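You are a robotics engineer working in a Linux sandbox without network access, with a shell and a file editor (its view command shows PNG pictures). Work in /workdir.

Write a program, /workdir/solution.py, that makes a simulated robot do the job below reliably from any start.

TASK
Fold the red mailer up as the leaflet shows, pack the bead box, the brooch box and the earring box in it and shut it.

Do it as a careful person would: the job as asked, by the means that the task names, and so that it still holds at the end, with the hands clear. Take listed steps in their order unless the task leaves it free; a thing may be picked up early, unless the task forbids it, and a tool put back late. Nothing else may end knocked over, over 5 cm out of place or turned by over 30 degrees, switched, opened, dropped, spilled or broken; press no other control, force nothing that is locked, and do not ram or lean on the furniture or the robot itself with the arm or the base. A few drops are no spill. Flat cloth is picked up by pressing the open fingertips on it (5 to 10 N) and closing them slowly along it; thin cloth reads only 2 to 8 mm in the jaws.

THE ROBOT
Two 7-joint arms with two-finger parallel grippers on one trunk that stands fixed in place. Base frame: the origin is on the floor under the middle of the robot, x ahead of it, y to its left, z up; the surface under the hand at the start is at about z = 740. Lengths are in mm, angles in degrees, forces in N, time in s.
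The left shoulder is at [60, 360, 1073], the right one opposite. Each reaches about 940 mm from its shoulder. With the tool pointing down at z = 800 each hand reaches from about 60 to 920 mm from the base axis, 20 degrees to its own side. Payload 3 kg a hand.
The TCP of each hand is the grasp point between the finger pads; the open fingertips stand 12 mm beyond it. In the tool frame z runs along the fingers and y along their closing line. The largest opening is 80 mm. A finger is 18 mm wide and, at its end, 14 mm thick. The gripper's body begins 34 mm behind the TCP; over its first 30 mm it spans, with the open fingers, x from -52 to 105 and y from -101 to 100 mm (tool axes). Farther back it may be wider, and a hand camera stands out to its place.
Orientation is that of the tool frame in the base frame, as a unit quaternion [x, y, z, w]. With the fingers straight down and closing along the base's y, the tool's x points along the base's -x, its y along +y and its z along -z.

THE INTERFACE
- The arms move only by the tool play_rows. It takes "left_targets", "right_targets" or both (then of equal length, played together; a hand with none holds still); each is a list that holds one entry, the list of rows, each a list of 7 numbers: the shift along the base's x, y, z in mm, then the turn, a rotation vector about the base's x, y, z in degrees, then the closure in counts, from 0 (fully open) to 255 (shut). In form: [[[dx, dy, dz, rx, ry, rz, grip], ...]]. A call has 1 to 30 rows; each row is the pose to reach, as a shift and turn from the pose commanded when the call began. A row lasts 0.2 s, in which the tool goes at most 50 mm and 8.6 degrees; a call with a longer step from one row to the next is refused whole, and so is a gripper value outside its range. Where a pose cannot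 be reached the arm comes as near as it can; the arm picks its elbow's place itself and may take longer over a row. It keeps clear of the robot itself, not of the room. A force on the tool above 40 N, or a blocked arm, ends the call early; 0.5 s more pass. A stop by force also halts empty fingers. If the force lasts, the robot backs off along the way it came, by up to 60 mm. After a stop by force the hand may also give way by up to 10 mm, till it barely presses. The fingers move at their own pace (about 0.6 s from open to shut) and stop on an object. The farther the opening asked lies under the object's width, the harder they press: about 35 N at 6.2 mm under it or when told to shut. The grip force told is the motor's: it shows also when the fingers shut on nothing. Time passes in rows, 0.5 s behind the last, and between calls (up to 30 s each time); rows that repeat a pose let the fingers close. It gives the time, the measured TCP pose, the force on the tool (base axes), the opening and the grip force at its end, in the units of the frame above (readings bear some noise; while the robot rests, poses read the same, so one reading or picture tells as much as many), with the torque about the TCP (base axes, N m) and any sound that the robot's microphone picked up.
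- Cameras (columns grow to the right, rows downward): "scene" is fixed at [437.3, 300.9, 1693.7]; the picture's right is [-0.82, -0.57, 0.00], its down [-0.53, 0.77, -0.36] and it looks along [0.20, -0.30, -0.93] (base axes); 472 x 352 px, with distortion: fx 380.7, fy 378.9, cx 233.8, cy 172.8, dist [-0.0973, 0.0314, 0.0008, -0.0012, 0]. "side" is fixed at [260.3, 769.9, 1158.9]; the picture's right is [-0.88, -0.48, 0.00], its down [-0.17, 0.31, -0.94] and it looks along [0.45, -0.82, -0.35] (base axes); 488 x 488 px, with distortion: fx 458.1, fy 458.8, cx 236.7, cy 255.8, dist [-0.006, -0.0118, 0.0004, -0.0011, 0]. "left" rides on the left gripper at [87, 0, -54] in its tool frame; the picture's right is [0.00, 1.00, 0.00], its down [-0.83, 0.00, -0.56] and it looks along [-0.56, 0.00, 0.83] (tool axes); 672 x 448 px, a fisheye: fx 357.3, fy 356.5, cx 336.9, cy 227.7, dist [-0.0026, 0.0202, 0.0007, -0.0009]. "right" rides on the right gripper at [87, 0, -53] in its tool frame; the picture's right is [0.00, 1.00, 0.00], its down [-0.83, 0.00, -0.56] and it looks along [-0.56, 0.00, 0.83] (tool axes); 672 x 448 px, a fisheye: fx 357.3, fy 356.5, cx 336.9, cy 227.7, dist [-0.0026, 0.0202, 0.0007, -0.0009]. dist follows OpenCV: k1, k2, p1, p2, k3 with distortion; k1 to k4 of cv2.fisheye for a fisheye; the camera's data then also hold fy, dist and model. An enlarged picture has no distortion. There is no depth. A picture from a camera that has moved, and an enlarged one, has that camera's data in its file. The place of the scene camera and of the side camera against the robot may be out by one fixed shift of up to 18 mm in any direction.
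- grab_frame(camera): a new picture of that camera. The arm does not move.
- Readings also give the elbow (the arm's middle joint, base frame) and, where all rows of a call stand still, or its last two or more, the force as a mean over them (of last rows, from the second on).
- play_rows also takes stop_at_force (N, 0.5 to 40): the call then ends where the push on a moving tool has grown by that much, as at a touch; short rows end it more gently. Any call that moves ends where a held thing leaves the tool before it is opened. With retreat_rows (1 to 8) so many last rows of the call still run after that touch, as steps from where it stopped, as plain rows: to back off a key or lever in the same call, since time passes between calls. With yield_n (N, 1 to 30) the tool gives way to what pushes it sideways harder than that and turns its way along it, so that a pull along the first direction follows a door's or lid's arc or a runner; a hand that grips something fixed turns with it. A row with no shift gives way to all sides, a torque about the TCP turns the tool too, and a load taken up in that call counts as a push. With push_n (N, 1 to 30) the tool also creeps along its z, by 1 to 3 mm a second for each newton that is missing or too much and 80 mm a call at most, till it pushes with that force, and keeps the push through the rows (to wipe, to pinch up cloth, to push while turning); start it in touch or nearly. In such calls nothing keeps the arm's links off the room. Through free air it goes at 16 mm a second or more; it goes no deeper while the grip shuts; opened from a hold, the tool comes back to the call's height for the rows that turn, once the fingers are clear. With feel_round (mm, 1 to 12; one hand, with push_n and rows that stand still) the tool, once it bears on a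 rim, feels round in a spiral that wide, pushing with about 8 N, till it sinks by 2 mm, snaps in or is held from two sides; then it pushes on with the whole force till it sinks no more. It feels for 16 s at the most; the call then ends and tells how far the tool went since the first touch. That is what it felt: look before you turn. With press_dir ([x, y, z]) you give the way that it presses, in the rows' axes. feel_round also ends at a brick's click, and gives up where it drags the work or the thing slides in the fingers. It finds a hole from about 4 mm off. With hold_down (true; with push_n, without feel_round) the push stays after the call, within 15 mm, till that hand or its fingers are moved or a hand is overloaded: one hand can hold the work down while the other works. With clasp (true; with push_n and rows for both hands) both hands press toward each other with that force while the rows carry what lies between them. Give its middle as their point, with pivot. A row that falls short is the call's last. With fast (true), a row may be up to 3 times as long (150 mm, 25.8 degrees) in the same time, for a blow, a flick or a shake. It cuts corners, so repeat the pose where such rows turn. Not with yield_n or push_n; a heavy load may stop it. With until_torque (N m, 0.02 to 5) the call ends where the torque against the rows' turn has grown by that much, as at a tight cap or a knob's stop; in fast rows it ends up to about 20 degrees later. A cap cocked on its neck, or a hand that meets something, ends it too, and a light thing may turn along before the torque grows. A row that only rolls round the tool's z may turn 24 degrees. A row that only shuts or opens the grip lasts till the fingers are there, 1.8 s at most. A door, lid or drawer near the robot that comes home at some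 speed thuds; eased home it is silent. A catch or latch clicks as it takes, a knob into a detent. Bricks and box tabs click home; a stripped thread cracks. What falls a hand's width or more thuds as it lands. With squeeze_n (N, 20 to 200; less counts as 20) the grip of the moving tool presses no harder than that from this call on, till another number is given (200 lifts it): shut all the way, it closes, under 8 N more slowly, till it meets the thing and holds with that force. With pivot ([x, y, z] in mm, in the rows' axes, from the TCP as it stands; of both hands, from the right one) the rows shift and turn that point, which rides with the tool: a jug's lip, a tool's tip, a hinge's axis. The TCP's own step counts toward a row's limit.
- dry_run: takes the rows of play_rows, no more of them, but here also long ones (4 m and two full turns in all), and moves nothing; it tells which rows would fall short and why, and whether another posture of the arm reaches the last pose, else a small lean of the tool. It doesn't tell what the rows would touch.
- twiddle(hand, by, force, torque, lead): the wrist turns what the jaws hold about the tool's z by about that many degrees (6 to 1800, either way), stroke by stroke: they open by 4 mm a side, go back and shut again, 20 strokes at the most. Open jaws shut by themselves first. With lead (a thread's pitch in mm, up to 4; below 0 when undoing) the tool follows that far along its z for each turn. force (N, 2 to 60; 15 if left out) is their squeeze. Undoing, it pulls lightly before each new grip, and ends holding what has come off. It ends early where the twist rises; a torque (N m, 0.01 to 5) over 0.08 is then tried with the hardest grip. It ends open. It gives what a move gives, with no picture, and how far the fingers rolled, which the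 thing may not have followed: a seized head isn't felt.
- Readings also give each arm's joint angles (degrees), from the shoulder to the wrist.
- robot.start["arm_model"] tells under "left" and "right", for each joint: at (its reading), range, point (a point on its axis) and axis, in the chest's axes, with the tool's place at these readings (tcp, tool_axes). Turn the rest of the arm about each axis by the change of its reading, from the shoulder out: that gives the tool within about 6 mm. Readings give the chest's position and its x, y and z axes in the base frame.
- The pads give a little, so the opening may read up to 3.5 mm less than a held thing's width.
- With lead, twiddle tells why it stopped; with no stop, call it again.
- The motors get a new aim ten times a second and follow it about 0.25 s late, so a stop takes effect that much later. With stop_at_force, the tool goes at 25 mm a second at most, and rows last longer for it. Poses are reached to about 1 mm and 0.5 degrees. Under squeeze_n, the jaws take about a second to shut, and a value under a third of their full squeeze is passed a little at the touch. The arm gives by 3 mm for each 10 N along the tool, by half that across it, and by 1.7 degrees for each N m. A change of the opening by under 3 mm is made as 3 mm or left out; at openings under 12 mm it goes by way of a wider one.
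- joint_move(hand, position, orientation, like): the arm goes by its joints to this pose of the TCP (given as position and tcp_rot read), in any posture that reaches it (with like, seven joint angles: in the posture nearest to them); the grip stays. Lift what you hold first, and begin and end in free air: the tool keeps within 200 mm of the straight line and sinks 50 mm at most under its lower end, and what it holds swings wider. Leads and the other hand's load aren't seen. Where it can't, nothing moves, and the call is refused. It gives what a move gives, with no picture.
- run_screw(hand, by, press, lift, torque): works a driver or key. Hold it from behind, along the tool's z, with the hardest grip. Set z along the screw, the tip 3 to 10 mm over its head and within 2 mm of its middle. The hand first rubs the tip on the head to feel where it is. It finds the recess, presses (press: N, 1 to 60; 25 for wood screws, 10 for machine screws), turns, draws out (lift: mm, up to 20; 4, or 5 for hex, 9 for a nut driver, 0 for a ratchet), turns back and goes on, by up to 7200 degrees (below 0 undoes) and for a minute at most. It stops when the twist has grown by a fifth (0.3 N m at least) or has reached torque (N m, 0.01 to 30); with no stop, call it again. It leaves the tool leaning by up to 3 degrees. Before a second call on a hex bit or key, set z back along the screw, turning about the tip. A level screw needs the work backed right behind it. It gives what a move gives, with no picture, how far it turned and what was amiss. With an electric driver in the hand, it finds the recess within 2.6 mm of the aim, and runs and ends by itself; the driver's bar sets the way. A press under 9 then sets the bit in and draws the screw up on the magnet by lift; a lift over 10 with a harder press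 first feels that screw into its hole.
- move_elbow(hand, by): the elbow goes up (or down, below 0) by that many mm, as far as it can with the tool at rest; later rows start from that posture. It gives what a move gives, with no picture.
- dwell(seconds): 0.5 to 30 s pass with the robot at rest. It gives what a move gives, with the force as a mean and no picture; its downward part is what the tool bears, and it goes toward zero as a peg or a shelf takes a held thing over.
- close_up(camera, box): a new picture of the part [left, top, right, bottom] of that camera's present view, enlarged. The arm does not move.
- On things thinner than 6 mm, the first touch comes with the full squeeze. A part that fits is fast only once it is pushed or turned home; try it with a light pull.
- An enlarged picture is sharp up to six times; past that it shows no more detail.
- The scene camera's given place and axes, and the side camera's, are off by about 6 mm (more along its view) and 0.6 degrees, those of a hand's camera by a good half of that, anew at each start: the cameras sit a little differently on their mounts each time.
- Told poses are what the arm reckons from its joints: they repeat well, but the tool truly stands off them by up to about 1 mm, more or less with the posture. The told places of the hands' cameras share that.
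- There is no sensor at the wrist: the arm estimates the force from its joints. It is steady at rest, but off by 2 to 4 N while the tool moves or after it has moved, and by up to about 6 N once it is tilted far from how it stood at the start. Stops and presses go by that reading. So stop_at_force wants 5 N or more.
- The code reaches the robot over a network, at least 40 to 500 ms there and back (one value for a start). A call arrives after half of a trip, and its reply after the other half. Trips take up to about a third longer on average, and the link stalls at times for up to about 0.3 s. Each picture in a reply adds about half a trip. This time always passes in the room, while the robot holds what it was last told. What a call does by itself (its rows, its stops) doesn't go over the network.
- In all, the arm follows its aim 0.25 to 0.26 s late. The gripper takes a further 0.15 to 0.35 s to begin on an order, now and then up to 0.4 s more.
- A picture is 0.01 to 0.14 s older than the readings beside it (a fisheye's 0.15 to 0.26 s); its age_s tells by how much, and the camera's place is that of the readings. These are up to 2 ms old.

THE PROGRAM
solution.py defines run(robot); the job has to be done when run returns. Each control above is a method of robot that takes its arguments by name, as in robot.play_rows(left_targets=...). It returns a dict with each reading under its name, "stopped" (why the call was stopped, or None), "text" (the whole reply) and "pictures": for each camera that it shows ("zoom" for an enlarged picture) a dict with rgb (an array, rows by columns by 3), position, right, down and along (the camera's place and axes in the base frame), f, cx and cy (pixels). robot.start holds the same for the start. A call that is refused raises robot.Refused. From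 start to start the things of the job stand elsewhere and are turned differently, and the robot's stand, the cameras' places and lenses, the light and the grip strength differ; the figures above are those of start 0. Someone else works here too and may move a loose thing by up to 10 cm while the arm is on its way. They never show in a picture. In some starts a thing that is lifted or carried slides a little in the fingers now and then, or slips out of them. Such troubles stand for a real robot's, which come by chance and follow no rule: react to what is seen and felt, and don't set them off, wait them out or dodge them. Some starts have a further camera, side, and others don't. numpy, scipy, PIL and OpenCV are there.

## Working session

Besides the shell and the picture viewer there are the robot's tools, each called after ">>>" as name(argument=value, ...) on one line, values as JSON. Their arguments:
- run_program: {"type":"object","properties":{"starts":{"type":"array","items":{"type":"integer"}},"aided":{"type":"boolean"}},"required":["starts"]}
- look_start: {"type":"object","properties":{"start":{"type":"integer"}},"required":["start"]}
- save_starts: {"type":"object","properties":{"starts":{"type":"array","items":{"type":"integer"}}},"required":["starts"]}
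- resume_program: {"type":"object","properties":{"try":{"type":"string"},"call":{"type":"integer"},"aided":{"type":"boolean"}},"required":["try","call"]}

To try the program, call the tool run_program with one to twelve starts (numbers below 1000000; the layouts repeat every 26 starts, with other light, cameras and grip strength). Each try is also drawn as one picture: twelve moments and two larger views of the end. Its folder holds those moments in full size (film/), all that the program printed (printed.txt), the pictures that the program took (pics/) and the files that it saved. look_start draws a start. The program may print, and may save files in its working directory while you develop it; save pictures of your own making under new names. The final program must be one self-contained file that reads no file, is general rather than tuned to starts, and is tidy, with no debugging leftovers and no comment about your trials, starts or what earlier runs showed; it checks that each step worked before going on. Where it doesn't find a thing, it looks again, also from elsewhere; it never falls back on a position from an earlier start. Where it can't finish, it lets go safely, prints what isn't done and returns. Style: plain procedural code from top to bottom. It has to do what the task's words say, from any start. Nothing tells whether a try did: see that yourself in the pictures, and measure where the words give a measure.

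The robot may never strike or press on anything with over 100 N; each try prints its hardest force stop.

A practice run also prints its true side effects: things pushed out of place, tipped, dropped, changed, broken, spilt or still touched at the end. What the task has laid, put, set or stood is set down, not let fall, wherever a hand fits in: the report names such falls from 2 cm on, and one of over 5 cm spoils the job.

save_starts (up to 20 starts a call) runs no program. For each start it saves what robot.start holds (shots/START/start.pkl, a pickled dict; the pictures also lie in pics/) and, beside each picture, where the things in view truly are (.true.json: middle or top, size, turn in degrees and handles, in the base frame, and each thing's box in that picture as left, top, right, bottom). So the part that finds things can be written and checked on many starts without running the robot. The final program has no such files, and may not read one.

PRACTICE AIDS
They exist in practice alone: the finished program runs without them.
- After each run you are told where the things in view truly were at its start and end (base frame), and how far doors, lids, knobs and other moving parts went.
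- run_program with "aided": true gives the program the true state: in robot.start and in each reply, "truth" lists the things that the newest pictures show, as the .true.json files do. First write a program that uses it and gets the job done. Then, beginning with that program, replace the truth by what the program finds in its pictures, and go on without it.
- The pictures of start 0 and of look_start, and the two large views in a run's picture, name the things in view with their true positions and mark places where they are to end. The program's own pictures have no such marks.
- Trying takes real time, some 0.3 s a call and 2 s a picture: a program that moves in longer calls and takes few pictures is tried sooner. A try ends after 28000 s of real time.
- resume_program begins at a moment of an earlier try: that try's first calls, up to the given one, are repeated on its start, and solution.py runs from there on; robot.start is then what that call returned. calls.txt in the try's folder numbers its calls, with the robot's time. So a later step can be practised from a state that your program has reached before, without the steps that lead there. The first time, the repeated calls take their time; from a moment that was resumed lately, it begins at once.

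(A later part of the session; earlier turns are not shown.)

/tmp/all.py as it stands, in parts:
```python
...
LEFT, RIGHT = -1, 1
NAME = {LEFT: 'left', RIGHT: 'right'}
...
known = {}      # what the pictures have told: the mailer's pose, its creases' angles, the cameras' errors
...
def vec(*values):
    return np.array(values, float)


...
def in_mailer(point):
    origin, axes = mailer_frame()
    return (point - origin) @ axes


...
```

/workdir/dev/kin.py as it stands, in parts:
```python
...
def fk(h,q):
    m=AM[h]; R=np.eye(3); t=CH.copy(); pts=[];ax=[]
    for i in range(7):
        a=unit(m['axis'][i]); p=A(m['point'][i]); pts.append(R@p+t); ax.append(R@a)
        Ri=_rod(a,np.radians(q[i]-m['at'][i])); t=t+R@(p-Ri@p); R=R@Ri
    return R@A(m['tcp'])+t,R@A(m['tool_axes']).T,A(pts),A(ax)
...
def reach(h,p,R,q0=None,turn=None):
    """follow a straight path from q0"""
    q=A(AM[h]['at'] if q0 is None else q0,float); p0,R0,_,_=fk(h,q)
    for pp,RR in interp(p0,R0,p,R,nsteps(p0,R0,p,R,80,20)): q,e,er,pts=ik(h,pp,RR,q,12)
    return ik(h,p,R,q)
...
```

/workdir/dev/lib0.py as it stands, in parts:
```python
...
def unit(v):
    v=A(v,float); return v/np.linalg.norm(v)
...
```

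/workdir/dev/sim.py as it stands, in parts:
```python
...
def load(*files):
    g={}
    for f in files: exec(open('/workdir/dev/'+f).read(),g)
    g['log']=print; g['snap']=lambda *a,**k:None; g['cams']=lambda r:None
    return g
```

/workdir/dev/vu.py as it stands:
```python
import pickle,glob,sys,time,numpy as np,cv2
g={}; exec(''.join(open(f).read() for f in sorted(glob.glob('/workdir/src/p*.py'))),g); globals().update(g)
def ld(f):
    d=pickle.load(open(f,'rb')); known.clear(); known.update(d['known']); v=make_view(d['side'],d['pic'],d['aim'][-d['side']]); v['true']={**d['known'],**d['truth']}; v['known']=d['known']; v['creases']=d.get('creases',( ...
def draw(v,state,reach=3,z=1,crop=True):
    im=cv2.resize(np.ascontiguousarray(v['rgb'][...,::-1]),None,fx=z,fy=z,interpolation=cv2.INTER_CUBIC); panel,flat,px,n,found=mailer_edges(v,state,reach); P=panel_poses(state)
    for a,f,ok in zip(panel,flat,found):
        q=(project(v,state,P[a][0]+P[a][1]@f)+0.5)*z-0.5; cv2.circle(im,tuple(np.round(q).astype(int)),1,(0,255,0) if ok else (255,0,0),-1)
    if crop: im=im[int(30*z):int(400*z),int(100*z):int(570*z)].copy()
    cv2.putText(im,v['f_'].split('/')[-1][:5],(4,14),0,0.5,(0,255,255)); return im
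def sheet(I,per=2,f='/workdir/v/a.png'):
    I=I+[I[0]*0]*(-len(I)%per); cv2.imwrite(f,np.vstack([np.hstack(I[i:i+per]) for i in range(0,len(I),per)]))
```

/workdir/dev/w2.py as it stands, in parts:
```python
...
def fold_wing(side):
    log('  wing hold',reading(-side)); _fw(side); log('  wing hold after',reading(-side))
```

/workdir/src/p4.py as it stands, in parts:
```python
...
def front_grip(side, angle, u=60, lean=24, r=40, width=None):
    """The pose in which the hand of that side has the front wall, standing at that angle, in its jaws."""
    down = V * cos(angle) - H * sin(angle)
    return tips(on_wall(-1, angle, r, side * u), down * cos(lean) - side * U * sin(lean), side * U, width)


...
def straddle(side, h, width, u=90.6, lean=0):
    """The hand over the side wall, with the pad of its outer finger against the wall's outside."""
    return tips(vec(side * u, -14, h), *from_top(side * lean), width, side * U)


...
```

```bash
cd /workdir/runs; for s in 141 146; do echo == $s; sed -n '/^5 /,/^6 /p' 037_start$s/log.txt | cut -c1-170; done; echo == 142; sed -n '/shut_mailer/,$p' 037_start142/log.txt | cut -c1-170; grep -h "wing hold\|^cpu" 037_*/log.txt | tr '\n' ' ' | sed 's/  wing hold /|/g'
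```

```text
== 141
5 build_side_wall (-1,) c219 t482
  look l  c222 t486 M1.1,-0.9,0.5 F=88 Lfe=80 Rfe=89 Rbe=89 Ro=90 Rt=91 Ri=88
       saw 0.92 err 0.2,1.4,-0.3 Rt=85/91 Ri=95/88
  look l Lo c237 t523 M1.2,-0.9,0.3 F=90 B=88 Lfe=86 Lbe=84 Rfe=89 Rbe=89 Ro=90 Rt=91 Ri=89
       saw 0.89 err 0.7,1.2,0.5 Lfe=81/86 Rt=85/91 Ri=95/89
  roll_flap c248 t542 M-0.0,-1.0,-0.7 F=90 Lfe=90 Lbe=90 Lo=90 Lt=99 Li=40 Rfe=89 Rbe=89 Ro=90 Rt=91 Ri=89
    seat [-85.0, -14.3, 22.0] F[-1, 1, 1] w13.0 g0  
    seat [-83.9, -13.1, 21.2] F[-7, -5, 19] w13.2 g1  
    seat [-85.5, -14.4, 21.5] F[0, 2, 0] w13.0 g0  
    seat [-86.2, -14.3, 21.5] F[-3, 1, 1] w8.9 g26  
    seat [-85.6, -13.8, 21.4] F[-8, -6, 21] w8.9 g26  
    seat [-84.9, -14.3, 21.6] F[-1, 1, 1] w13.0 g0  
    seat [-84.3, -13.5, 21.1] F[-6, -6, 20] w13.5 g2  
    seat [-85.1, -14.3, 21.4] F[-2, 1, 0] w13.0 g0  
    seat [-85.8, -14.0, 21.6] F[-3, 1, 0] w8.9 g27  
    seat [-85.6, -13.9, 21.5] F[-8, -6, 22] w8.9 g26  
    seat [-85.1, -14.5, 21.5] F[-1, 0, 1] w12.2 g0  
    seat [-84.2, -13.6, 21.3] F[-6, -5, 23] w12.7 g3  
    seat [-85.0, -13.9, 21.4] F[-1, 1, 1] w12.2 g0  
    seat [-86.0, -13.8, 22.5] F[-3, 1, 1] w8.9 g26  
    seat [-85.6, -13.6, 22.4] F[-9, -6, 25] w8.9 g26  
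    seat [-85.0, -13.9, 21.6] F[-2, 0, 1] w12.2 g0  
    seat [-84.3, -13.3, 21.1] F[-7, -7, 23] w12.7 g2  
    seat [-85.0, -14.7, 21.6] F[-1, 2, 0] w12.2 g0  
    seat [-86.0, -14.5, 21.6] F[-4, 0, 1] w8.9 g26  
    seat [-85.6, -14.3, 21.6] F[-9, -8, 24] w8.9 g26  
  seat c277 t585 M0.2,-0.7,-0.6 F=90 Lfe=90 Lbe=90 Lo=90 Lt=70 Li=110 Rfe=89 Rbe=89 Ro=90 Rt=90 Ri=89
  look l Lo c286 t602 M2.1,-2.1,0.5 Lfe=90 Lt=70 Li=109 Rfe=89 Rbe=89 Ro=90 Rt=90 Ri=89
       saw 0.90 err -0.0,1.3,-0.4 Lfe=82/90 Lt=47/70 Li=54/109 Rt=85/90 Ri=95/89
  TROUBLE the left wall did not lock
  trouble c286 t602 M0.0,-1.3,0.4 Lfe=90 Lt=70 Li=109 Rfe=89 Rbe=89 Ro=90 Rt=90 Ri=89
  recover
  look lr F,B,lid,tuck c299 t624 M0.0,-1.3,0.4 Rfe=89 Rbe=89 Ro=90 Rt=90 Ri=89
       saw 0.90 err -1.0,0.5,-0.4 Rt=85/90 Ri=95/89
  look l  c302 t630 M1.1,-0.5,0.1 F=90 B=89 Lfe=90 Lbe=90 Lo=90 Lt=70 Li=109 Rt=90
       saw 0.89 err -0.2,1.2,-0.0 Lfe=82/90 Lbe=82/90 Lt=47/70 Li=54/109 Rt=85/90
  roll_flap c315 t655 M0.2,0.0,0.2 F=90 Lfe=90 Lbe=90 Lo=90 Lt=70 Li=108 Rfe=89 Rbe=89 Ro=90 Rt=90 Ri=89
    seat [-85.9, -13.8, 21.6] F[1, 2, 4] w13.2 g0  
    seat [-84.4, -12.9, 21.2] F[-4, -4, 21] w13.2 g0  
    seat [-85.7, -13.6, 21.6] F[0, 2, 4] w13.2 g0  
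    seat [-85.7, -13.6, 21.8] F[1, 2, 4] w9.2 g26  
    seat [-85.2, -13.1, 21.5] F[-3, -2, 22] w9.2 g27  
  ! c328 t672 logged<astride heard: click
    seat [-86.0, -13.7, 21.1] F[0, 2, 1] w13.2 g0 CLICK F=90 Lfe=89 Lbe=89 Lo=90 Lt=84 Li=95
    seat [-83.9, -12.6, 19.2] F[-3, -4, 16] w13.2 g0 CLICK F=90 Lfe=90 Lbe=90 Lo=90 Lt=90 Li=90
  seat c329 t674 M1.0,0.3,-0.2 F=90 Lfe=90 Lbe=90 Lo=90 Lt=90 Li=90 Rfe=89 Rbe=89 Ro=90 Rt=90 Ri=89
  look l Lo c338 t689 M3.1,-0.6,0.3 Lfe=89 Lo=90 Lt=90 Rfe=89 Rbe=89 Ro=90 Rt=90 Ri=89
       saw 0.91 err -0.1,1.5,0.6 Lt=85/90 Rt=85/90 Ri=95/89
6 place_for_packing () c338 t689
== 146
5 build_side_wall (-1,) c222 t525
  look l  c225 t530 M-0.1,0.5,-0.2 F=88 Lfe=81 Rfe=89 Rbe=89 Ro=90 Rt=91 Ri=88
       saw 0.93 err -0.3,0.0,0.4 Rt=85/91 Ri=95/88
  look l Lo c240 t569 M-0.9,-0.4,-0.2 F=90 B=88 Lfe=85 Lbe=84 Rfe=89 Rbe=89 Ro=90 Rt=91 Ri=89
       saw 0.89 err 1.7,0.5,-0.1 Ro=93/90 Rt=85/91 Ri=95/89
  ! c250 t589 roll_flap<g left hand out of reach, approached as far as the arm can: row 3 (row 3: the arm would meet the other arm; short by 2.0 mm and 4.0 degrees)
  roll_flap c252 t592 M-0.8,-0.1,0.4 F=90 Lfe=90 Lbe=90 Lo=90 Lt=100 Li=38 Rfe=89 Rbe=89 Ro=90 Rt=91 Ri=89
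    seat [-85.6, -14.2, 23.0] F[2, -2, 0] w12.9 g1  
    seat [-84.7, -13.3, 20.3] F[0, -4, 16] w12.5 g0  
    seat [-85.6, -14.1, 22.1] F[1, 0, -1] w12.9 g0  
    seat [-85.1, -14.0, 22.1] F[2, 1, 1] w10.3 g12  
    seat [-85.2, -13.7, 20.5] F[-1, -5, 18] w10.3 g12  
    seat [-86.2, -13.7, 22.4] F[0, 2, 2] w13.3 g0  
    seat [-84.4, -12.9, 20.1] F[-3, -6, 19] w13.3 g0  
    seat [-85.8, -13.9, 22.5] F[-1, 0, 1] w13.3 g0  
    seat [-85.6, -13.9, 22.5] F[-1, 0, 0] w10.3 g10  
    seat [-85.3, -13.3, 20.4] F[-3, -6, 21] w10.3 g13  
    seat [-85.5, -13.9, 22.4] F[0, 1, 0] w14.1 g0  
    seat [-84.4, -13.4, 20.1] F[-3, -5, 19] w14.1 g0  
    seat [-85.9, -14.3, 22.4] F[1, 2, -1] w14.1 g0  
    seat [-85.5, -14.5, 22.5] F[2, 1, 0] w10.3 g10  
    seat [-85.1, -13.1, 20.2] F[-2, -5, 22] w10.3 g10  
    seat [-85.6, -14.0, 22.4] F[1, 0, 0] w12.9 g0  
    seat [-84.0, -13.2, 20.2] F[-4, -5, 22] w12.9 g0  
    seat [-85.2, -13.9, 22.6] F[1, 1, 0] w12.9 g0  
    seat [-85.1, -14.0, 22.6] F[1, 1, -1] w10.3 g9  
    seat [-85.1, -13.2, 20.4] F[-1, -6, 21] w10.3 g9  
  seat c285 t649 M-0.1,-0.3,-0.3 F=90 Lfe=90 Lbe=90 Lo=90 Lt=70 Li=109 Rfe=89 Rbe=89 Ro=90 Rt=90 Ri=89
  look l Lo c294 t664 M-0.7,-0.1,-0.1 Lfe=90 Lt=70 Li=109 Rfe=89 Rbe=89 Ro=90 Rt=90 Ri=89
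       saw 0.90 err 0.2,-0.7,0.5 Lfe=82/90 Lt=47/70 Li=54/109 Rt=85/90 Ri=95/89
  TROUBLE the left wall did not lock
  trouble c294 t664 M-0.2,0.7,-0.5 Lfe=90 Lt=70 Li=109 Rfe=89 Rbe=89 Ro=90 Rt=90 Ri=89
  recover
  look lr F,B,lid,tuck c307 t688 M-0.2,0.7,-0.5 Rfe=89 Ro=90 Rt=90 Ri=89
       saw 0.91 err 0.6,-0.3,0.3 Rt=85/90 Ri=95/89
  look l  c310 t695 M-0.7,0.1,0.1 F=90 B=88 Lfe=90 Lbe=90 Lo=90 Lt=70 Li=109 Rt=90
       saw 0.90 err 0.2,0.0,0.1 Lfe=81/90 Lbe=82/90 Lt=47/70 Li=54/109 Rt=85/90
  roll_flap c323 t722 M-0.1,-0.8,-0.1 F=90 Lfe=90 Lbe=90 Lo=90 Lt=65 Li=78 Rfe=89 Rbe=89 Ro=90 Rt=90 Ri=89
  ! c326 t726 astride<squeeze_wall stopped in row 3 (left hand): the held thing left the tool; the commanded pose is now the measured one
    seat [-85.4, -14.2, 21.1] F[-1, -1, 1] w13.3 g0  
    seat [-84.5, -13.5, 20.4] F[-4, -7, 19] w13.3 g0  
    seat [-85.4, -13.7, 21.6] F[1, 0, 1] w13.3 g0  
    seat [-85.6, -13.7, 21.7] F[1, 0, 1] w9.1 g7  
  ! c336 t741 logged<astride heard: click
    seat [-85.3, -13.4, 18.9] F[-2, -3, 16] w9.5 g8 CLICK F=90 Lfe=90 Lbe=90 Lo=90 Lt=84 Li=96
    seat [-85.7, -14.1, 21.2] F[2, -1, -1] w12.5 g0 CLICK F=90 Lfe=89 Lbe=89 Lo=90 Lt=85 Li=95
    seat [-84.2, -13.7, 18.2] F[-2, -8, 19] w12.5 g0 CLICK F=90 Lfe=90 Lbe=90 Lo=90 Lt=90 Li=89
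  seat c338 t745 M-0.1,-0.8,-0.1 F=90 Lfe=90 Lbe=90 Lo=90 Lt=90 Li=89 Rfe=89 Rbe=89 Ro=90 Rt=90 Ri=89
  look l Lo c347 t760 M1.0,-1.4,0.4 Lfe=89 Lt=90 Rfe=89 Rbe=89 Ro=90 Rt=90 Ri=89
       saw 0.91 err 0.7,0.3,-0.0 Lt=85/90 Rt=85/90 Ri=95/89
6 place_for_packing () c347 t760
== 142
11 shut_mailer () c348 t730
  look l  c351 t733 M1.4,-2.1,-0.2 Lfe=89 Lt=90 Rfe=89 Rbe=89 Ro=90 Rt=90 Ri=89
       saw 0.90 err -0.3,2.0,0.2 Lt=85/90 Rt=85/90 Ri=95/89
  look l  c358 t747 M1.4,-0.1,0.0 F=90 B=89 Lfe=89 Li=90 Rfe=89 Rbe=89 Ro=90 Rt=90 Ri=89
       saw 0.83 err 0.4,1.5,0.5 Li=95/90 Rt=85/90 Ri=95/89
  crease_tuck c366 t772 M-0.4,-1.5,-0.5 F=90 B=89 tuck=44 Rfe=89 Rbe=89 Ro=90 Rt=90 Ri=89
  wing hold [58.1, -53.4, 41.1] F[-3, 1, 2] w2.9 g32
  fold_wing c374 t800 M0.1,-1.8,-0.3 F=90 B=90 Lbe=89 Lo=90 Lt=89 Lw=98 Rfe=89 Rbe=89 Ro=90 Rt=90 Ri=90
  wing hold after [57.8, -53.7, 41.1] F[-3, 0, 1] w2.9 g32
  look l tuck,Lw c379 t807 M0.1,-1.8,-0.3 F=90 B=90 Lfe=89 Li=90 Rfe=89 Rbe=89 Ro=90 Rt=90 Ri=90
       saw 0.78 err 0.0,1.9,0.1 Li=95/90 Rt=85/90 Ri=95/90
  look r lid c390 t828 M0.2,-1.7,-0.0 F=90 B=90 tuck=44 Lfe=90 Lbe=90 Lo=90 Lt=89 Li=91 Lw=98 Ri=90
       saw 0.86 err -1.9,1.7,-0.4 Lt=85/89 Li=95/91 Ri=95/90
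  wing hold [-82.4, -27.8, 52.3] F[0, 0, 4] w9.0 g32
  fold_wing c397 t860 M3.0,-2.3,0.0 F=90 Lfe=90 Lbe=90 Lo=90 Lt=89 Li=91 Lw=97 Rbe=90 Ro=90 Rt=88 Rw=99
  wing hold after [-81.5, -27.6, 52.3] F[1, 0, 4] w9.0 g32
  look r Rw c402 t868 M2.9,-1.6,0.4 F=90 B=91 tuck=44 Lfe=90 Lbe=90 Lo=90 Lt=89 Li=91 Lw=97 Ri=91
       saw 0.85 err -1.9,1.5,-0.2 Lt=85/89 Li=95/91 Ri=95/91
  TROUBLE the right wing does not stay in
  trouble c402 t868 M1.9,-1.5,0.2 F=90 B=91 tuck=44 Lfe=90 Lbe=90 Lo=90 Lt=89 Li=91 Lw=97 Ri=91
  recover
  look lr F,B,lid,tuck c415 t892 M1.9,-1.5,-0.2 Rt=88 Rw=99
       saw 0.90 err -0.8,1.8,0.3 
  press left load 28 unl 0 n3 [-81.4, 0.8, 74.0] F[-6, -3, 27] w57.2 g1
  look r lid c423 t912 M1.0,-1.6,0.0 F=90 B=91 tuck=44 Lfe=90 Lbe=90 Lo=90 Lt=94 Li=85 Lw=97 Rw=99
       saw 0.83 err -2.3,1.6,-0.1 Lt=85/94 Li=95/85
  lead_tuck_in c439 t938 M3.0,-1.0,0.1 F=90 B=91 lid=82 tuck=97 Lfe=89 Lo=90 Lt=94 Li=85 Lw=97 Rt=88 Rw=99
  press_lid_home c444 t946 M3.1,-0.2,-0.3 F=89 lid=90 tuck=90 Lfe=89 Lbe=90 Lo=90 Lt=94 Li=85 Lw=97 Rt=88 Rw=99
  look r lid c449 t955 M2.9,0.3,-0.3 Lfe=89 Lbe=90 Lo=90 Lt=94 Li=85 Lw=97 Rfe=89 Ro=90 Rt=88 Rw=99
       saw 0.86 err -1.8,1.2,0.5 Lt=85/94 Li=95/85
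  end c450 t959 M1.8,-1.2,-0.5 Lfe=89 Lo=90 Lt=94 Li=85 Rfe=89 Rbe=90 Ro=90 Rt=88 Ri=91 Rw=99
cpu 72 wall 2596
|[58.9, -52.8, 41.6] F[0, 0, 2] w2.8 g34 |after [59.1, -52.6, 41.6] F[1, -2, 0] w2.8 g34 |[-83.8, -27.2, 51.9] F[1, 3, 4] w9.0 g34 |after [-83.4, -27.6, 51.9] F[1, 1, 6] w9.0 g35 cpu 62 wall 2862 |[58.6, -53.2, 41.0] F[1, -1, 0] w2.9 g22 |after [58.6, -53.4, 41.0] F[-1, -1, 1] w2.9 g22 |[-84.6, -27.6, 51.7] F[0, -2, 4] w9.2 g22 |after [-84.7, -27.6, 51.7] F[0, 0, 4] w9.2 g22 cpu 61 wall 2598 |[58.8, -52.3, 40.7] F[1, 0, 3] w2.8 g26 |after [58.7, -52.3, 40.7] F[0, 0, 2] w2.8 g26 |[-83.6, -27.4, 52.1] F[-1, 0, 5] w9.1 g28 |after [-83.4, -27.5, 52.2] F[-2, 1, 7] w9.1 g27 cpu 65 wall 2722 cpu 39 wall 1670 |[59.3, -52.9, 41.5] F[1, 1, 0] w2.8 g36 |after [59.2, -52.7, 41.5] F[0, -1, 0] w2.8 g36 |[-85.5, -26.5, 52.5] F[0, 1, 3] w9.0 g36 |after [-85.4, -26.6, 52.5] F[1, 1, 4] w9.0 g36 cpu 58 wall 2802 |[59.2, -52.7, 41.0] F[-2, -1, 1] w2.7 g40 |after [59.5, -52.7, 41.0] F[0, 0, -1] w2.7 g40 |[-83.7, -26.8, 51.8] F[-2, 1, 6] w8.9 g40 |after [-83.3, -26.8, 51.8] F[-3, 0, 7] w8.9 g40 cpu 69 wall 2751 |[58.1, -53.4, 41.1] F[-3, 1, 2] w2.9 g32 |after [57.8, -53.7, 41.1] F[-3, 0, 1] w2.9 g32 |[-82.4, -27.8, 52.3] F[0, 0, 4] w9.0 g32 |after [-81.5, -27.6, 52.3] F[1, 0, 4] w9.0 g32 cpu 72 wall 2596 |[60.2, -51.0, 41.1] F[0, -1, 0] w3.0 g25 |after [60.2, -51.0, 41.1] F[-1, -1, 0] w2.7 g26 |[-86.1, -27.2, 51.7] F[0, -1, 4] w9.1 g25 |after [-85.9, -26.9, 51.7] F[-1, -1, 6] w9.1 g25 cpu 68 wall 2925 cpu 43 wall 2115 |[58.1, -53.6, 41.5] F[2, 1, 1] w2.7 g32 |after [58.3, -53.7, 41.6] F[1, 1, 0] w2.7 g32 |[-85.2, -27.1, 52.2] F[-1, 0, 3] w9.1 g32 |after [-85.4, -27.2, 52.1] F[-2, 0, 3] w9.1 g32 cpu 63 wall 2727 |[59.0, -53.0, 41.5] F[2, 0, 1] w2.9 g38 |after [59.3, -53.0, 41.8] F[1,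 0, 0] w2.9 g38 |[-84.1, -28.0, 52.7] F[0, 0, 3] w9.0 g38 |after [-84.0, -28.3, 52.5] F[0, 1, 4] w9.0 g38 cpu 60 wall 2613 cpu 29 wall 758 
```

```bash
cd /workdir/runs; head -12 037_start152/calls.txt | cut -c1-420; echo; head -8 037_start150/calls.txt | cut -c1-420; echo; sed -n '180,192p' 037_start136/calls.txt | cut -c1-500; echo; sed -n '238,247p' 037_start148/calls.txt | cut -c1-500; grep -h "^  z " 03[4-7]_*/log.txt | cut -c1-12 | sort | uniq -c | tr '\n' ' '; grep -c "roll_flap<" 03[4-7]_*/log.txt | grep -v ":0"; grep -h "roll_flap<" 03[4-6]_*/log.txt | cut -c1-200
```

```text
1 2.6 s play_rows
2 2.8 s grab_frame
3 5.3 s play_rows
4 5.5 s grab_frame
5 10.9 s play_rows
6 15.6 s play_rows
7 17.4 s play_rows
8 18.5 s play_rows
9 19.9 s play_rows
10 24.7 s play_rows
11 24.9 s grab_frame
12 28.4 s play_rows

1 2.1 s play_rows
2 2.4 s grab_frame
3 4.6 s play_rows
4 4.8 s grab_frame
5 10.4 s play_rows
6 14.1 s play_rows
7 17.3 s play_rows
8 18.4 s play_rows

180 416.3 s play_rows
181 417.7 s play_rows
182 419.2 s play_rows
183 420.2 s play_rows
184 421.7 s play_rows
185 423.2 s play_rows
186 424.2 s play_rows
187 426.1 s play_rows
188 426.9 s play_rows
189 427.8 s play_rows
190 428.6 s play_rows
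191 429.4 s play_rows
192 430.4 s play_rows

238 581.2 s play_rows
239 582.8 s play_rows
240 584.5 s play_rows
241 586.1 s play_rows
242 588.2 s play_rows
243 591.0 s play_rows
244 591.9 s play_rows
245 592.9 s play_rows
246 593.8 s play_rows
247 594.8 s play_rows
      1   z 739.5 at       2   z 739.7 at       2   z 739.8 at       1   z 740.1 at       4   z 740.2 at       1   z 740.3 at       3   z 740.4 at       5   z 740.5 at       4   z 740.6 at       2   z 740.7 at       1   z 740.8 at       2   z 740.9 at       1   z 741.1 at       1   z 750.9 at 037_start134/log.txt:1
037_start136/log.txt:15
037_start146/log.txt:1
037_start148/log.txt:15
```

```bash
cd /workdir/dev; python - <<'E'
import cv2,glob,numpy as np
a=cv2.imread('/workdir/runs/037_start152/pics/000_scene.png'); print(sorted(glob.glob('/workdir/runs/037_start136/pics/*.png'))[-4:],sorted(glob.glob('/workdir/runs/037_start136/film/*'))[-4:])
I=[cv2.imread(sorted(glob.glob(f'/workdir/runs/037_start{s}/pics/*zoom*.png'))[-1]) for s in (136,148)]
I+=[cv2.imread(sorted(glob.glob(f'/workdir/runs/037_start152/pics/*_left.png'))[1])]
cv2.imwrite('/workdir/v/a.png',np.hstack([cv2.resize(i,(int(i.shape[1]*520/i.shape[0]),520)) for i in I]))
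E
grep -h "^  ! " ../runs/037_*/log.txt | grep -v click | sed 's/^  ! c[0-9]* t[0-9]* //; s/row [0-9]*//g; s/short by.*//' | cut -c1-170 | sort | uniq -c | sort -rn | head -20; grep -h "  roll_flap c" ../runs/03[67]_*/log.txt | grep -o "Lo=.. Lt=[0-9]* Li=[0-9]*\|Ro=.. Rt=[0-9]* Ri=[0-9]*$" | grep -v "t=.. .i=\(89\|90\|88\)$" | sort | tr '\n' ';'
```

```text
['/workdir/runs/037_start136/pics/292_right.png', '/workdir/runs/037_start136/pics/293_zoom.png', '/workdir/runs/037_start136/pics/317_zoom.png', '/workdir/runs/037_start136/pics/318_zoom.png'] ['/workdir/runs/037_start136/film/08_310s.png', '/workdir/runs/037_start136/film/09_385s.png', '/workdir/runs/037_start136/film/10_480s.png', '/workdir/runs/037_start136/film/11_576s.png']
     17 roll_flap<g left hand out of reach, approached as far as the arm can:  (: the arm would meet the other arm; 
     15 roll_flap<g right hand out of reach, approached as far as the arm can:  (: the arm would meet the other arm; 
     10 travel<photograph left hand out of reach, approached as far as the arm can:  (: the arm would meet the other arm; 
      5 lead_tuck_in<g stopped in  (right hand): the held thing left the tool; the commanded pose is now the measured one
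      3 astride<squeeze_wall stopped in  (left hand): the held thing left the tool; the commanded pose is now the measured one
      2 astride<squeeze_wall stopped in  (right hand): the held thing left the tool; the commanded pose is now the measured one
      1 logged<astride stopped in  (right hand): the held thing left the tool; the commanded pose is now the measured one
Lo=90 Lt=100 Li=38;Lo=90 Lt=100 Li=38;Lo=90 Lt=100 Li=38;Lo=90 Lt=100 Li=40;Lo=90 Lt=65 Li=78;Lo=90 Lt=70 Li=108;Lo=90 Lt=99 Li=40;Lo=90 Lt=99 Li=40;Lo=90 Lt=99 Li=40;Lo=90 Lt=99 Li=40;Lo=90 Lt=99 Li=40;Lo=90 Lt=99 Li=40;Lo=90 Lt=99 Li=41;Lo=90 Lt=99 Li=41;Lo=90 Lt=99 Li=41;Lo=90 Lt=99 Li=42;Lo=90 Lt=99 Li=42;Lo=90 Lt=99 Li=42;Ro=88 Rt=49 Ri=95;Ro=88 Rt=51 Ri=93;Ro=88 Rt=58 Ri=87;Ro=88 Rt=64 Ri=81;Ro=89 Rt=75 Ri=69;Ro=90 Rt=67 Ri=77;Ro=90 Rt=68 Ri=74;Ro=90 Rt=69 Ri=73;Ro=90 Rt=71 Ri=72;Ro=90 Rt=71 Ri=72;Ro=90 Rt=72 Ri=70;Ro=90 Rt=72 Ri=72;Ro=90 Rt=74 Ri=106;Ro=90 Rt=74 Ri=68;Ro=90 Rt=75 Ri=68;Ro=90 Rt=76 Ri=103;Ro=90 Rt=77 Ri=66;Ro=90 Rt=78 Ri=64;Ro=90 Rt=78 Ri=66;Ro=90 Rt=79 Ri=63;Ro=90 Rt=80 Ri=62;Ro=90 Rt=85 Ri=57;Ro=90 Rt=88 Ri=53;Ro=90 Rt=90 Ri=53;Ro=90 Rt=93 Ri=48;
```

View /workdir/v/a.png

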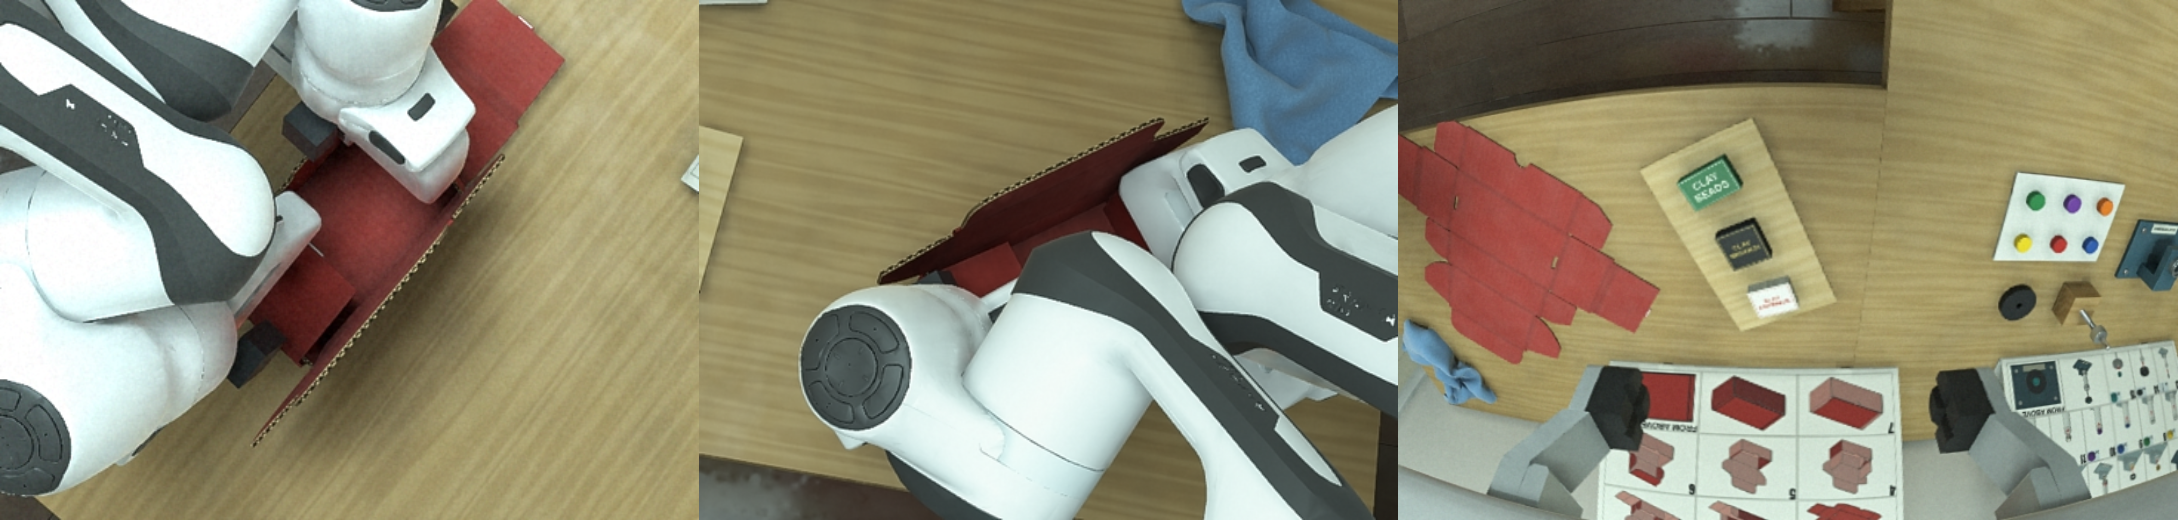

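```bash
cd /workdir/dev; cat > q13.py <<'E'
import kin,numpy as np
from vu import *
def swivel(h,p,R,q,off,side):
    S=vec(60,-360*side,1073)
    for _ in range(150):
        p1,R1,pts,ax=kin.fk(h,q); n=unit(side*np.cross(p-207*R[:,2]-S,H)); e=np.r_[(p-p1)/300,Rotation.from_matrix(R@R1.T).as_rotvec(),(off-(pts[3]-S)@n)/300]
        J=np.vstack([np.cross(ax,p1-pts).T/300,ax.T,np.r_[np.cross(ax[:3],pts[3]-pts[:3])@n/300,0,0,0,0]])
        e*=min(1,0.15/np.linalg.norm(e)+1e-9); q=q+np.degrees(J.T@np.linalg.solve(J@J.T+1e-3*np.eye(7),e))
    return q,pts,ax
for place,roller in(((570,-183,-95),RIGHT),((556,-98,-99),LEFT)):
    known.update(zip(('x','y','yaw'),place),z=740.)
    for tag,side,pose in [(f'roll{l}',roller,straddle(roller,46,46,lean=l)) for l in (22,10,0)]+[(f'hold{l}',-roller,front_grip(-roller,90,u,l)) for u,l in((60,24),(53,34))]:
        h=NAME[side]; p,R,_=pose; q=kin.reach(h,p,R)[0]; o=[]
        for off in(0,-80,-160,0,80,160):
            q,pts,ax=swivel(h,p,R,q,off,side); o.append((off,round(in_mailer(pts[5])[0]),round(pts[3][2]),round(q[6])))
        print(h,tag,'off,Wu,elbow z,j7',sorted(set(o)))
E
timeout 40 python q13.py; grep -rl "move_elbow" ../runs/*/calls.txt | head; grep -n "elbow" lib0.py lib1.py u1.py | head; python -c "
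import pickle; d=pickle.load(open('/workdir/shots/0/start.pkl','rb')); print([k for k in d if 'elbow' in k], d['left_elbow'])"
```

```text
right roll22 off,Wu,elbow z,j7 [(-160, 93, 1301, -45), (-80, 99, 1330, -40), (0, 112, 1336, -29), (80, 142, 1322, -6), (160, 184, 1286, 24)]
right roll10 off,Wu,elbow z,j7 [(-160, 59, 1297, -33), (-80, 73, 1327, -23), (0, 100, 1335, -4), (80, 139, 1324, 22), (160, 167, 1290, 45)]
right roll0 off,Wu,elbow z,j7 [(-160, 38, 1290, -20), (-80, 61, 1323, -5), (0, 94, 1333, 18), (80, 124, 1323, 40), (160, 140, 1290, 55)]
left hold24 off,Wu,elbow z,j7 [(-160, -127, 1215, -106), (-80, -134, 1253, -101), (0, -153, 1261, -87), (80, -188, 1244, -61), (160, -217, 1196, -32)]
left hold34 off,Wu,elbow z,j7 [(-160, -143, 1218, -116), (-80, -144, 1252, -116), (0, -152, 1257, -109), (80, -179, 1236, -87), (160, -227, 1186, -45)]
left roll22 off,Wu,elbow z,j7 [(-160, -116, 1242, -26), (-80, -124, 1279, -20), (0, -142, 1286, -7), (80, -174, 1271, 16), (160, -206, 1227, 42)]
left roll10 off,Wu,elbow z,j7 [(-160, -86, 1232, -13), (-80, -102, 1272, -2), (0, -128, 1283, 15), (80, -157, 1269, 36), (160, -177, 1226, 55)]
left roll0 off,Wu,elbow z,j7 [(-160, -64, 1219, -3), (-80, -85, 1263, 11), (0, -111, 1276, 29), (80, -132, 1263, 47), (160, -145, 1219, 61)]
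right hold24 off,Wu,elbow z,j7 [(-160, 98, 1306, -130), (-80, 99, 1332, -129), (0, 106, 1334, -122), (80, 139, 1319, -97), (160, 212, 1284, -39)]
right hold34 off,Wu,elbow z,j7 [(-160, 120, 1305, -140), (-80, 118, 1330, -142), (0, 118, 1331, -142), (80, 124, 1311, -135), (160, 178, 1273, -88)]
../runs/035_start1078/calls.txt
../runs/035_start1130/calls.txt
../runs/035_start1182/calls.txt
../runs/035_start1234/calls.txt
../runs/035_start1286/calls.txt
../runs/035_start1338/calls.txt
['left_elbow', 'right_elbow'] [108.1, 353.0, 1395.9]
```

```bash
cd /workdir/dev; grep -n "move_elbow" *.py | cut -c1-260; grep -h -i "elbow" ../runs/035_start*/log.txt ../runs/035_start*/printed.txt | cut -c1-260 | head -30; grep -n move_elbow -B2 -A2 ../runs/035_start1078/calls.txt | head -20; head -3 ../runs/035_start1078/log.txt; tail -2 ../runs/035_start1078/log.txt | cut -c1-200; grep -h "^cpu" ../runs/0[23][0-9]_*/log.txt | wc -l
```

```text
el.py:33:            try: latest.update(robot.move_elbow(hand=NAME[side],by=150)); log('   elbow',round(latest['clock']),el(side),[l for l in latest['text'].split('\\n') if not l.startswith(('clock','left_','right_','chest'))])
   elbow 28 [182, 278, 1365] q[29, 12, 9, 116, -3, 52, 38] ['left hand out of reach, approached as far as the arm can: row 1']
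   elbow 76 [101, -396, 1395] q[12, -7, -32, 139, -5, 47, -14] ['right hand out of reach, approached as far as the arm can: row 1']
   elbow 105 [196, 295, 1363] q[10, 14, 29, 116, -9, 52, 42] ['left hand out of reach, approached as far as the arm can: row 1']
   elbow 115 [101, -394, 1395] q[10, -7, -29, 139, -4, 46, -15] ['right hand out of reach, approached as far as the arm can: row 1']
   elbow 146 [98, -402, 1395] q[20, -8, -40, 140, -7, 46, -13] ['right hand out of reach, approached as far as the arm can: row 1']
   elbow 152 [198, 299, 1362] q[7, 14, 32, 116, -10, 52, 42] ['left hand out of reach, approached as far as the arm can: row 1']
   elbow 32 [190, 300, 1367] q[19, 12, 11, 117, -3, 51, 26] ['left hand out of reach, approached as far as the arm can: row 1']
   elbow 82 [104, -379, 1396] q[8, -7, -18, 140, -3, 46, -3] ['right hand out of reach, approached as far as the arm can: row 1']
   elbow 114 [198, 315, 1366] q[3, 13, 27, 118, -7, 52, 29] ['left hand out of reach, approached as far as the arm can: row 1']
   elbow 126 [105, -376, 1396] q[2, -6, -12, 140, -2, 46, -4] ['right hand out of reach, approached as far as the arm can: row 1']
   elbow 159 [103, -382, 1396] q[12, -7, -22, 140, -4, 46, -2] ['right hand out of reach, approached as far as the arm can: row 1']
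   elbow 166 [200, 316, 1365] q[2, 13, 29, 117, -8, 52, 29] ['left hand out of reach, approached as far as the arm can: row 1']
   elbow 30 [201, 273, 1354] q[30, 16, 4, 111, -1, 53, 29] ['left hand out of reach, approached as far as the arm can: row 1']
   elbow 78 [113, -388, 1394] q[11, -5, -27, 138, -3, 47, -10] ['right hand out of reach, approached as far as the arm can: row 1']
   elbow 108 [211, 288, 1354] q[17, 17, 18, 111, -6, 53, 33] ['left hand out of reach, approached as far as the arm can: row 1']
   elbow 119 [113, -386, 1394] q[6, -5, -22, 138, -2, 47, -10] ['right hand out of reach, approached as far as the arm can: row 1']
   elbow 150 [112, -391, 1394] q[15, -5, -31, 138, -4, 47, -9] ['right hand out of reach, approached as far as the arm can: row 1']
   elbow 157 [213, 290, 1353] q[15, 17, 20, 111, -7, 54, 33] ['left hand out of reach, approached as far as the arm can: row 1']
   elbow 29 [170, 295, 1374] q[23, 8, 12, 122, -3, 50, 34] ['left hand out of reach, approached as far as the arm can: row 1']
   elbow 80 [93, -391, 1396] q[12, -9, -27, 142, -6, 46, -9] ['right hand out of reach, approached as far as the arm can: row 1']
   elbow 110 [182, 313, 1372] q[-1, 10, 36, 122, -8, 50, 38] ['left hand out of reach, approached as far as the arm can: row 1']
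   elbow 122 [94, -387, 1397] q[8, -8, -22, 141, -4, 46, -10] ['right hand out of reach, approached as far as the arm can: row 1']
   elbow 153 [91, -396, 1396] q[17, -9, -32, 142, -7, 46, -8] ['right hand out of reach, approached as far as the arm can: row 1']
   elbow 160 [184, 316, 1372] q[-4, 11, 40, 121, -9, 50, 39] ['left hand out of reach, approached as far as the arm can: row 1']
   elbow 32 [172, 330, 1378] q[3, 6, 17, 125, -3, 49, 14] ['left hand out of reach, approached as far as the arm can: row 1']
   elbow 83 [83, -358, 1399] q[2, -11, 1, 145, 0, 46, 11] ['right hand out of reach, approached as far as the arm can: row 1']
   elbow 114 [175, 339, 1378] q[-12, 7, 32, 125, -5, 49, 15] ['left hand out of reach, approached as far as the arm can: row 1']
   elbow 126 [83, -349, 1399] q[-7, -11, 10, 145, 2, 46, 9] ['right hand out of reach, approached as far as the arm can: row 1']
   elbow 158 [84, -365, 1399] q[8, -10, -6, 144, -1, 46, 12] ['right hand out of reach, approached as far as the arm can: row 1']
   elbow 165 [178, 345, 1377] q[-18, 8, 38, 124, -6, 50, 16] ['left hand out of reach, approached as far as the arm can: row 1']
7-7 22.9 s play_rows
8-8 26.9 s play_rows
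9:9 27.8 s move_elbow
10-10 33.4 s play_rows
11-11 37.9 s play_rows
--
20-20 71.9 s play_rows
21-21 75.0 s play_rows
22:22 75.9 s move_elbow
23-23 77.1 s play_rows
24-24 81.7 s play_rows
--
28-28 101.7 s play_rows
29-29 104.1 s play_rows
30:30 104.9 s move_elbow
31-31 106.1 s play_rows
32-32 111.7 s play_rows
33-33 114.5 s play_rows
34:34 115.4 s move_elbow
35-35 119.5 s play_rows
/workdir/runs/035_start1078 1 4966.759882926941
535 -260 1
init left 7 [236, 153, 1254] q[48, 42, 4, 106, -38, 8, -8] 
view_mailer right 154 [-97, -495, 1326] q[24, -49, -45, 162, -12, 41, -52] 
5074.156493425369
47
```

```bash
cd /workdir/runs; for d in 02[6-9]_* 03[0-3]_*; do n=$(wc -l < $d/calls.txt); echo "$d $(tail -1 $d/calls.txt) $(stat -c %y $d/calls.txt | cut -c12-19) $(grep -h '^cpu\|^wall' $d/log.txt 2>/dev/null | tr '\n' ' ')"; done | awk '{k=substr($1,1,3); if(c[k]++<3) print}'
```

```text
026_start9 301 590.3 s close_up 00:00:00 walls done t426 l:-260,-20,200 F-1,-1,-1 w30 r:260,-21,200 F-2,0,-0 w36  M0,0,1 y-92 Lfe=89 Lbe=89 Lo=90 Lt=85 Li=94 Rbe=89 Ro=90 Rt=85 Ri=95 
027_start9 342 656.2 s close_up 00:00:00 
028_start10 30 45.5 s play_rows 00:00:00 
028_start12 30 43.9 s play_rows 00:00:00 
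028_start13 24 32.2 s play_rows 00:00:00 
029_start10 11992 10351.7 s play_rows 00:00:00 
029_start9 477 990.1 s close_up 00:00:00 cpu 14 
030_start27 203 514.3 s close_up 00:00:00 cpu 29 
030_start35 492 1016.3 s close_up 00:00:00 cpu 53 
030_start36 323 676.5 s close_up 00:00:00 cpu 39 
031_start31 82 170.9 s close_up 00:00:00 cpu 9 
031_start39 76 152.7 s close_up 00:00:00 cpu 9 
031_start51 79 164.8 s close_up 00:00:00 cpu 8 
032_start62 72 138.4 s close_up 00:00:00 cpu 9 
032_start65 391 781.6 s close_up 00:00:00 cpu 28 
032_start76 353 825.0 s close_up 00:00:00 cpu 33 
033_start102 547 1080.9 s close_up 00:00:00 cpu 45 
033_start81 440 940.5 s close_up 00:00:00 cpu 43 
033_start88 521 1083.8 s close_up 00:00:00 cpu 49 
```

```bash
cd /workdir/dev; cat el.py | cut -c1-260; cat ../runs/035_start1078/log.txt | cut -c1-170 | head -70; for s in 1130 1182 1234 1286 1338; do sed -n 2p ../runs/035_start$s/log.txt; grep "roll_flap\|pinch_front" ../runs/035_start$s/log.txt | cut -c1-130| head -8; done
```

```text
import pickle,numpy as np,base64,zlib
from scipy.spatial.transform import Rotation as Rot
R=pickle.load(open('rec2.pkl','rb')); out=[]; last={}
st=['start_folding()','stand_ends_up(RIGHT)','stand_ends_up(LEFT)','build_side_wall(RIGHT)']
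R=[r for r in R if r[0] in st]; i0=next(i for i,r in enumerate(R) if r[1]=='raise_back'); i0=max(i for i in range(i0) if R[i][1]=='view_mailer' and R[i-1][1]!='view_mailer')
out.append(('init',-1,[(R[i0][5],R[i0][6])])); R=R[i0:]
for i,(s,f,side,p,a,_,_) in enumerate(R):
    end=i+1==len(R) or R[i+1][2]!=side or (R[i+1][1]!=f and (f in('park','view_mailer') or R[i+1][1] in('park','view_mailer')))
    if i==0 or out[-1][0]: out.append(['',side,[]])
    l=last.get(side)
    if end or l is None or np.linalg.norm(p-l[0])>38 or np.degrees(Rot.from_matrix(a@l[1].T).magnitude())>7.4: out[-1][2].append((p,a)); last[side]=(p,a)
    if end: out[-1][0]=f
print([(o[0],o[1],len(o[2])) for o in out],sum(len(o[2]) for o in out))
s=''.join(open(f'/workdir/src/p{i}.py').read() for i in(1,2,3,4))
s+=f"\nDATA={base64.b64encode(zlib.compress(pickle.dumps(out))).decode()!r}\n"+'''
import pickle,base64,zlib,os,time
def log(*a):
    with open('log.txt','a') as f: print(*a,file=f)
def run(r):
    begin(r); k=(int(re.findall(r'start(\\d+)',os.getcwd())[-1])-1052)//26 if re.findall(r'start(\\d+)',os.getcwd()) else -1
    open('c.txt','w').write('x'); log(os.getcwd(),k,os.path.getmtime('c.txt')%10000)
    if k<0: k=np.random.default_rng().integers(12)
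    x,y,yaw=[(535,-260,-92),(565,-185,-95),(565,-240,-95),(535,-220,-92),(560,-85,-98),(620,-175,-95)][k//2]; fix=k%2; log(x,y,fix)
    known.update(x=x,y=y,yaw=yaw,z=740+32); A=mailer_frame()[1]
    def el(s): return f"{np.round(latest[NAME[s]+'_elbow']).astype(int).tolist()} q{np.round(latest[NAME[s]+'_joint angles']).astype(int).tolist()}"
    move(RIGHT,(vec(*STAND_BY[RIGHT]),DOWN,80))
    for f,side,rows in pickle.loads(zlib.decompress(base64.b64decode(DATA))):
        P=[(in_room(p),A@a,60) for p,a in rows]
        try: (travel if f=='init' else move)(side,*P,step=49,swing=8.5,rough=True)
        except Exception as e: log('  EXC',e)
        log(f,NAME[side],round(latest['clock']),el(side),'REACH '+latest['text'].split('row')[-1][:70].replace('\\n',' ') if 'out of reach' in latest['text'] else '')
        if fix and f=='park':
            try: latest.update(robot.move_elbow(hand=NAME[side],by=150)); log('   elbow',round(latest['clock']),el(side),[l for l in latest['text'].split('\\n') if not l.startswith(('clock','left_','right_','chest'))])
            except Exception as e: log('  EXC',e)
    log(os.path.getmtime('log.txt')%10000)
'''
open('/workdir/solution.py','w').write(s)
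/workdir/runs/035_start1078 1 4966.759882926941
535 -260 1
init left 7 [236, 153, 1254] q[48, 42, 4, 106, -38, 8, -8] 
view_mailer right 10 [-38, -405, 1381] q[11, -33, -19, 160, 4, 41, -53] 
press_down right 15 [335, -341, 1248] q[9, 43, -16, 102, 62, 57, 43] 
raise_back left 19 [279, 210, 1262] q[26, 41, 29, 96, -18, 31, -34] 
lift_off right 20 [335, -399, 1245] q[-2, 44, -22, 95, 55, 70, 39] 
let_go_of_front left 23 [225, 193, 1300] q[41, 32, 13, 111, -32, 15, -16] 
park left 27 [182, 278, 1365] q[29, 12, 9, 116, -3, 52, 38] 
   elbow 28 [182, 278, 1365] q[29, 12, 9, 116, -3, 52, 38] ['left hand out of reach, approached as far as the arm can: row 1']
view_mailer right 33 [-68, -407, 1370] q[8, -38, -20, 162, 8, 41, -60] 
press_down left 38 [300, 236, 1256] q[21, 42, 21, 110, 64, 19, 63] 
view_mailer right 39 [-62, -409, 1372] q[8, -37, -21, 161, 8, 42, -61] 
overfold_back right 47 [213, -327, 1360] q[21, 14, -18, 108, 17, 58, -3] 
view_mailer right 50 [-89, -438, 1353] q[13, -43, -31, 163, 5, 41, -63] 
overfold_front right 53 [113, -361, 1395] q[32, -6, -20, 163, 30, 17, -15] 
view_mailer right 56 [-89, -480, 1338] q[22, -46, -42, 161, -6, 42, -58] 
fold_ears right 66 [330, -354, 1256] q[13, 44, -42, 119, 76, 99, 15] 
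view_mailer right 72 [-90, -466, 1343] q[19, -45, -38, 162, -4, 41, -56] 
park right 75 [101, -396, 1395] q[12, -7, -32, 139, -5, 46, -14] 
   elbow 76 [101, -396, 1395] q[12, -7, -32, 139, -5, 47, -14] ['right hand out of reach, approached as far as the arm can: row 1']
lift_off left 77 [253, 251, 1313] q[23, 29, 18, 116, 58, 25, 74] 
press_down right 82 [290, -371, 1305] q[6, 31, -26, 128, 62, 58, 23] 
view_mailer left 87 [110, 293, 1389] q[34, 0, 20, 131, -19, 23, 32] 
fold_ears left 96 [343, 311, 1228] q[-1, 50, 40, 109, 88, 31, 29] 
view_mailer left 102 [113, 292, 1388] q[16, 1, 38, 130, -19, 24, 31] 
park left 104 [196, 295, 1363] q[10, 14, 29, 116, -9, 52, 42] 
   elbow 105 [196, 295, 1363] q[10, 14, 29, 116, -9, 52, 42] ['left hand out of reach, approached as far as the arm can: row 1']
lift_off right 106 [223, -376, 1356] q[10, 16, -31, 131, 51, 62, 34] 
view_mailer right 112 [-93, -460, 1344] q[18, -45, -37, 163, -1, 41, -59] 
park right 114 [101, -394, 1395] q[10, -7, -29, 139, -4, 46, -14] 
   elbow 115 [101, -394, 1395] q[10, -7, -29, 139, -4, 46, -15] ['right hand out of reach, approached as far as the arm can: row 1']
build_side_wall left 120 [322, 242, 1228] q[14, 50, 38, 104, -26, 19, -31] 
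raise_flap right 124 [300, -438, 1281] q[-8, 38, -31, 117, 58, 89, 16] 
raise_flap left 125 [338, 281, 1226] q[4, 51, 46, 111, -25, 10, -37] 
raise_flap right 127 [289, -406, 1301] q[-1, 32, -30, 125, 63, 84, 17] 
raise_flap left 128 [322, 242, 1229] q[14, 50, 38, 104, -26, 20, -31] 
raise_flap right 130 [276, -430, 1308] q[-7, 31, -31, 121, 60, 98, 20] 
view_mailer right 136 [-79, -398, 1366] q[3, -39, -21, 162, 17, 42, -72] 
build_side_wall right 143 [195, -358, 1370] q[24, 12, -41, 138, 44, 49, -48] 
park right 145 [98, -402, 1395] q[20, -8, -40, 140, -7, 46, -13] 
   elbow 146 [98, -402, 1395] q[20, -8, -40, 140, -7, 46, -13] ['right hand out of reach, approached as far as the arm can: row 1']
let_go_of_front left 147 [301, 269, 1273] q[8, 41, 45, 108, -21, 25, -33] 
park left 151 [198, 299, 1362] q[7, 14, 32, 116, -10, 52, 42] 
   elbow 152 [198, 299, 1362] q[7, 14, 32, 116, -10, 52, 42] ['left hand out of reach, approached as far as the arm can: row 1']
view_mailer right 154 [-97, -495, 1326] q[24, -49, -45, 162, -12, 41, -52] 
5074.156493425369
565 -185 1
565 -240 1
535 -220 1
560 -85 1
620 -175 1
```

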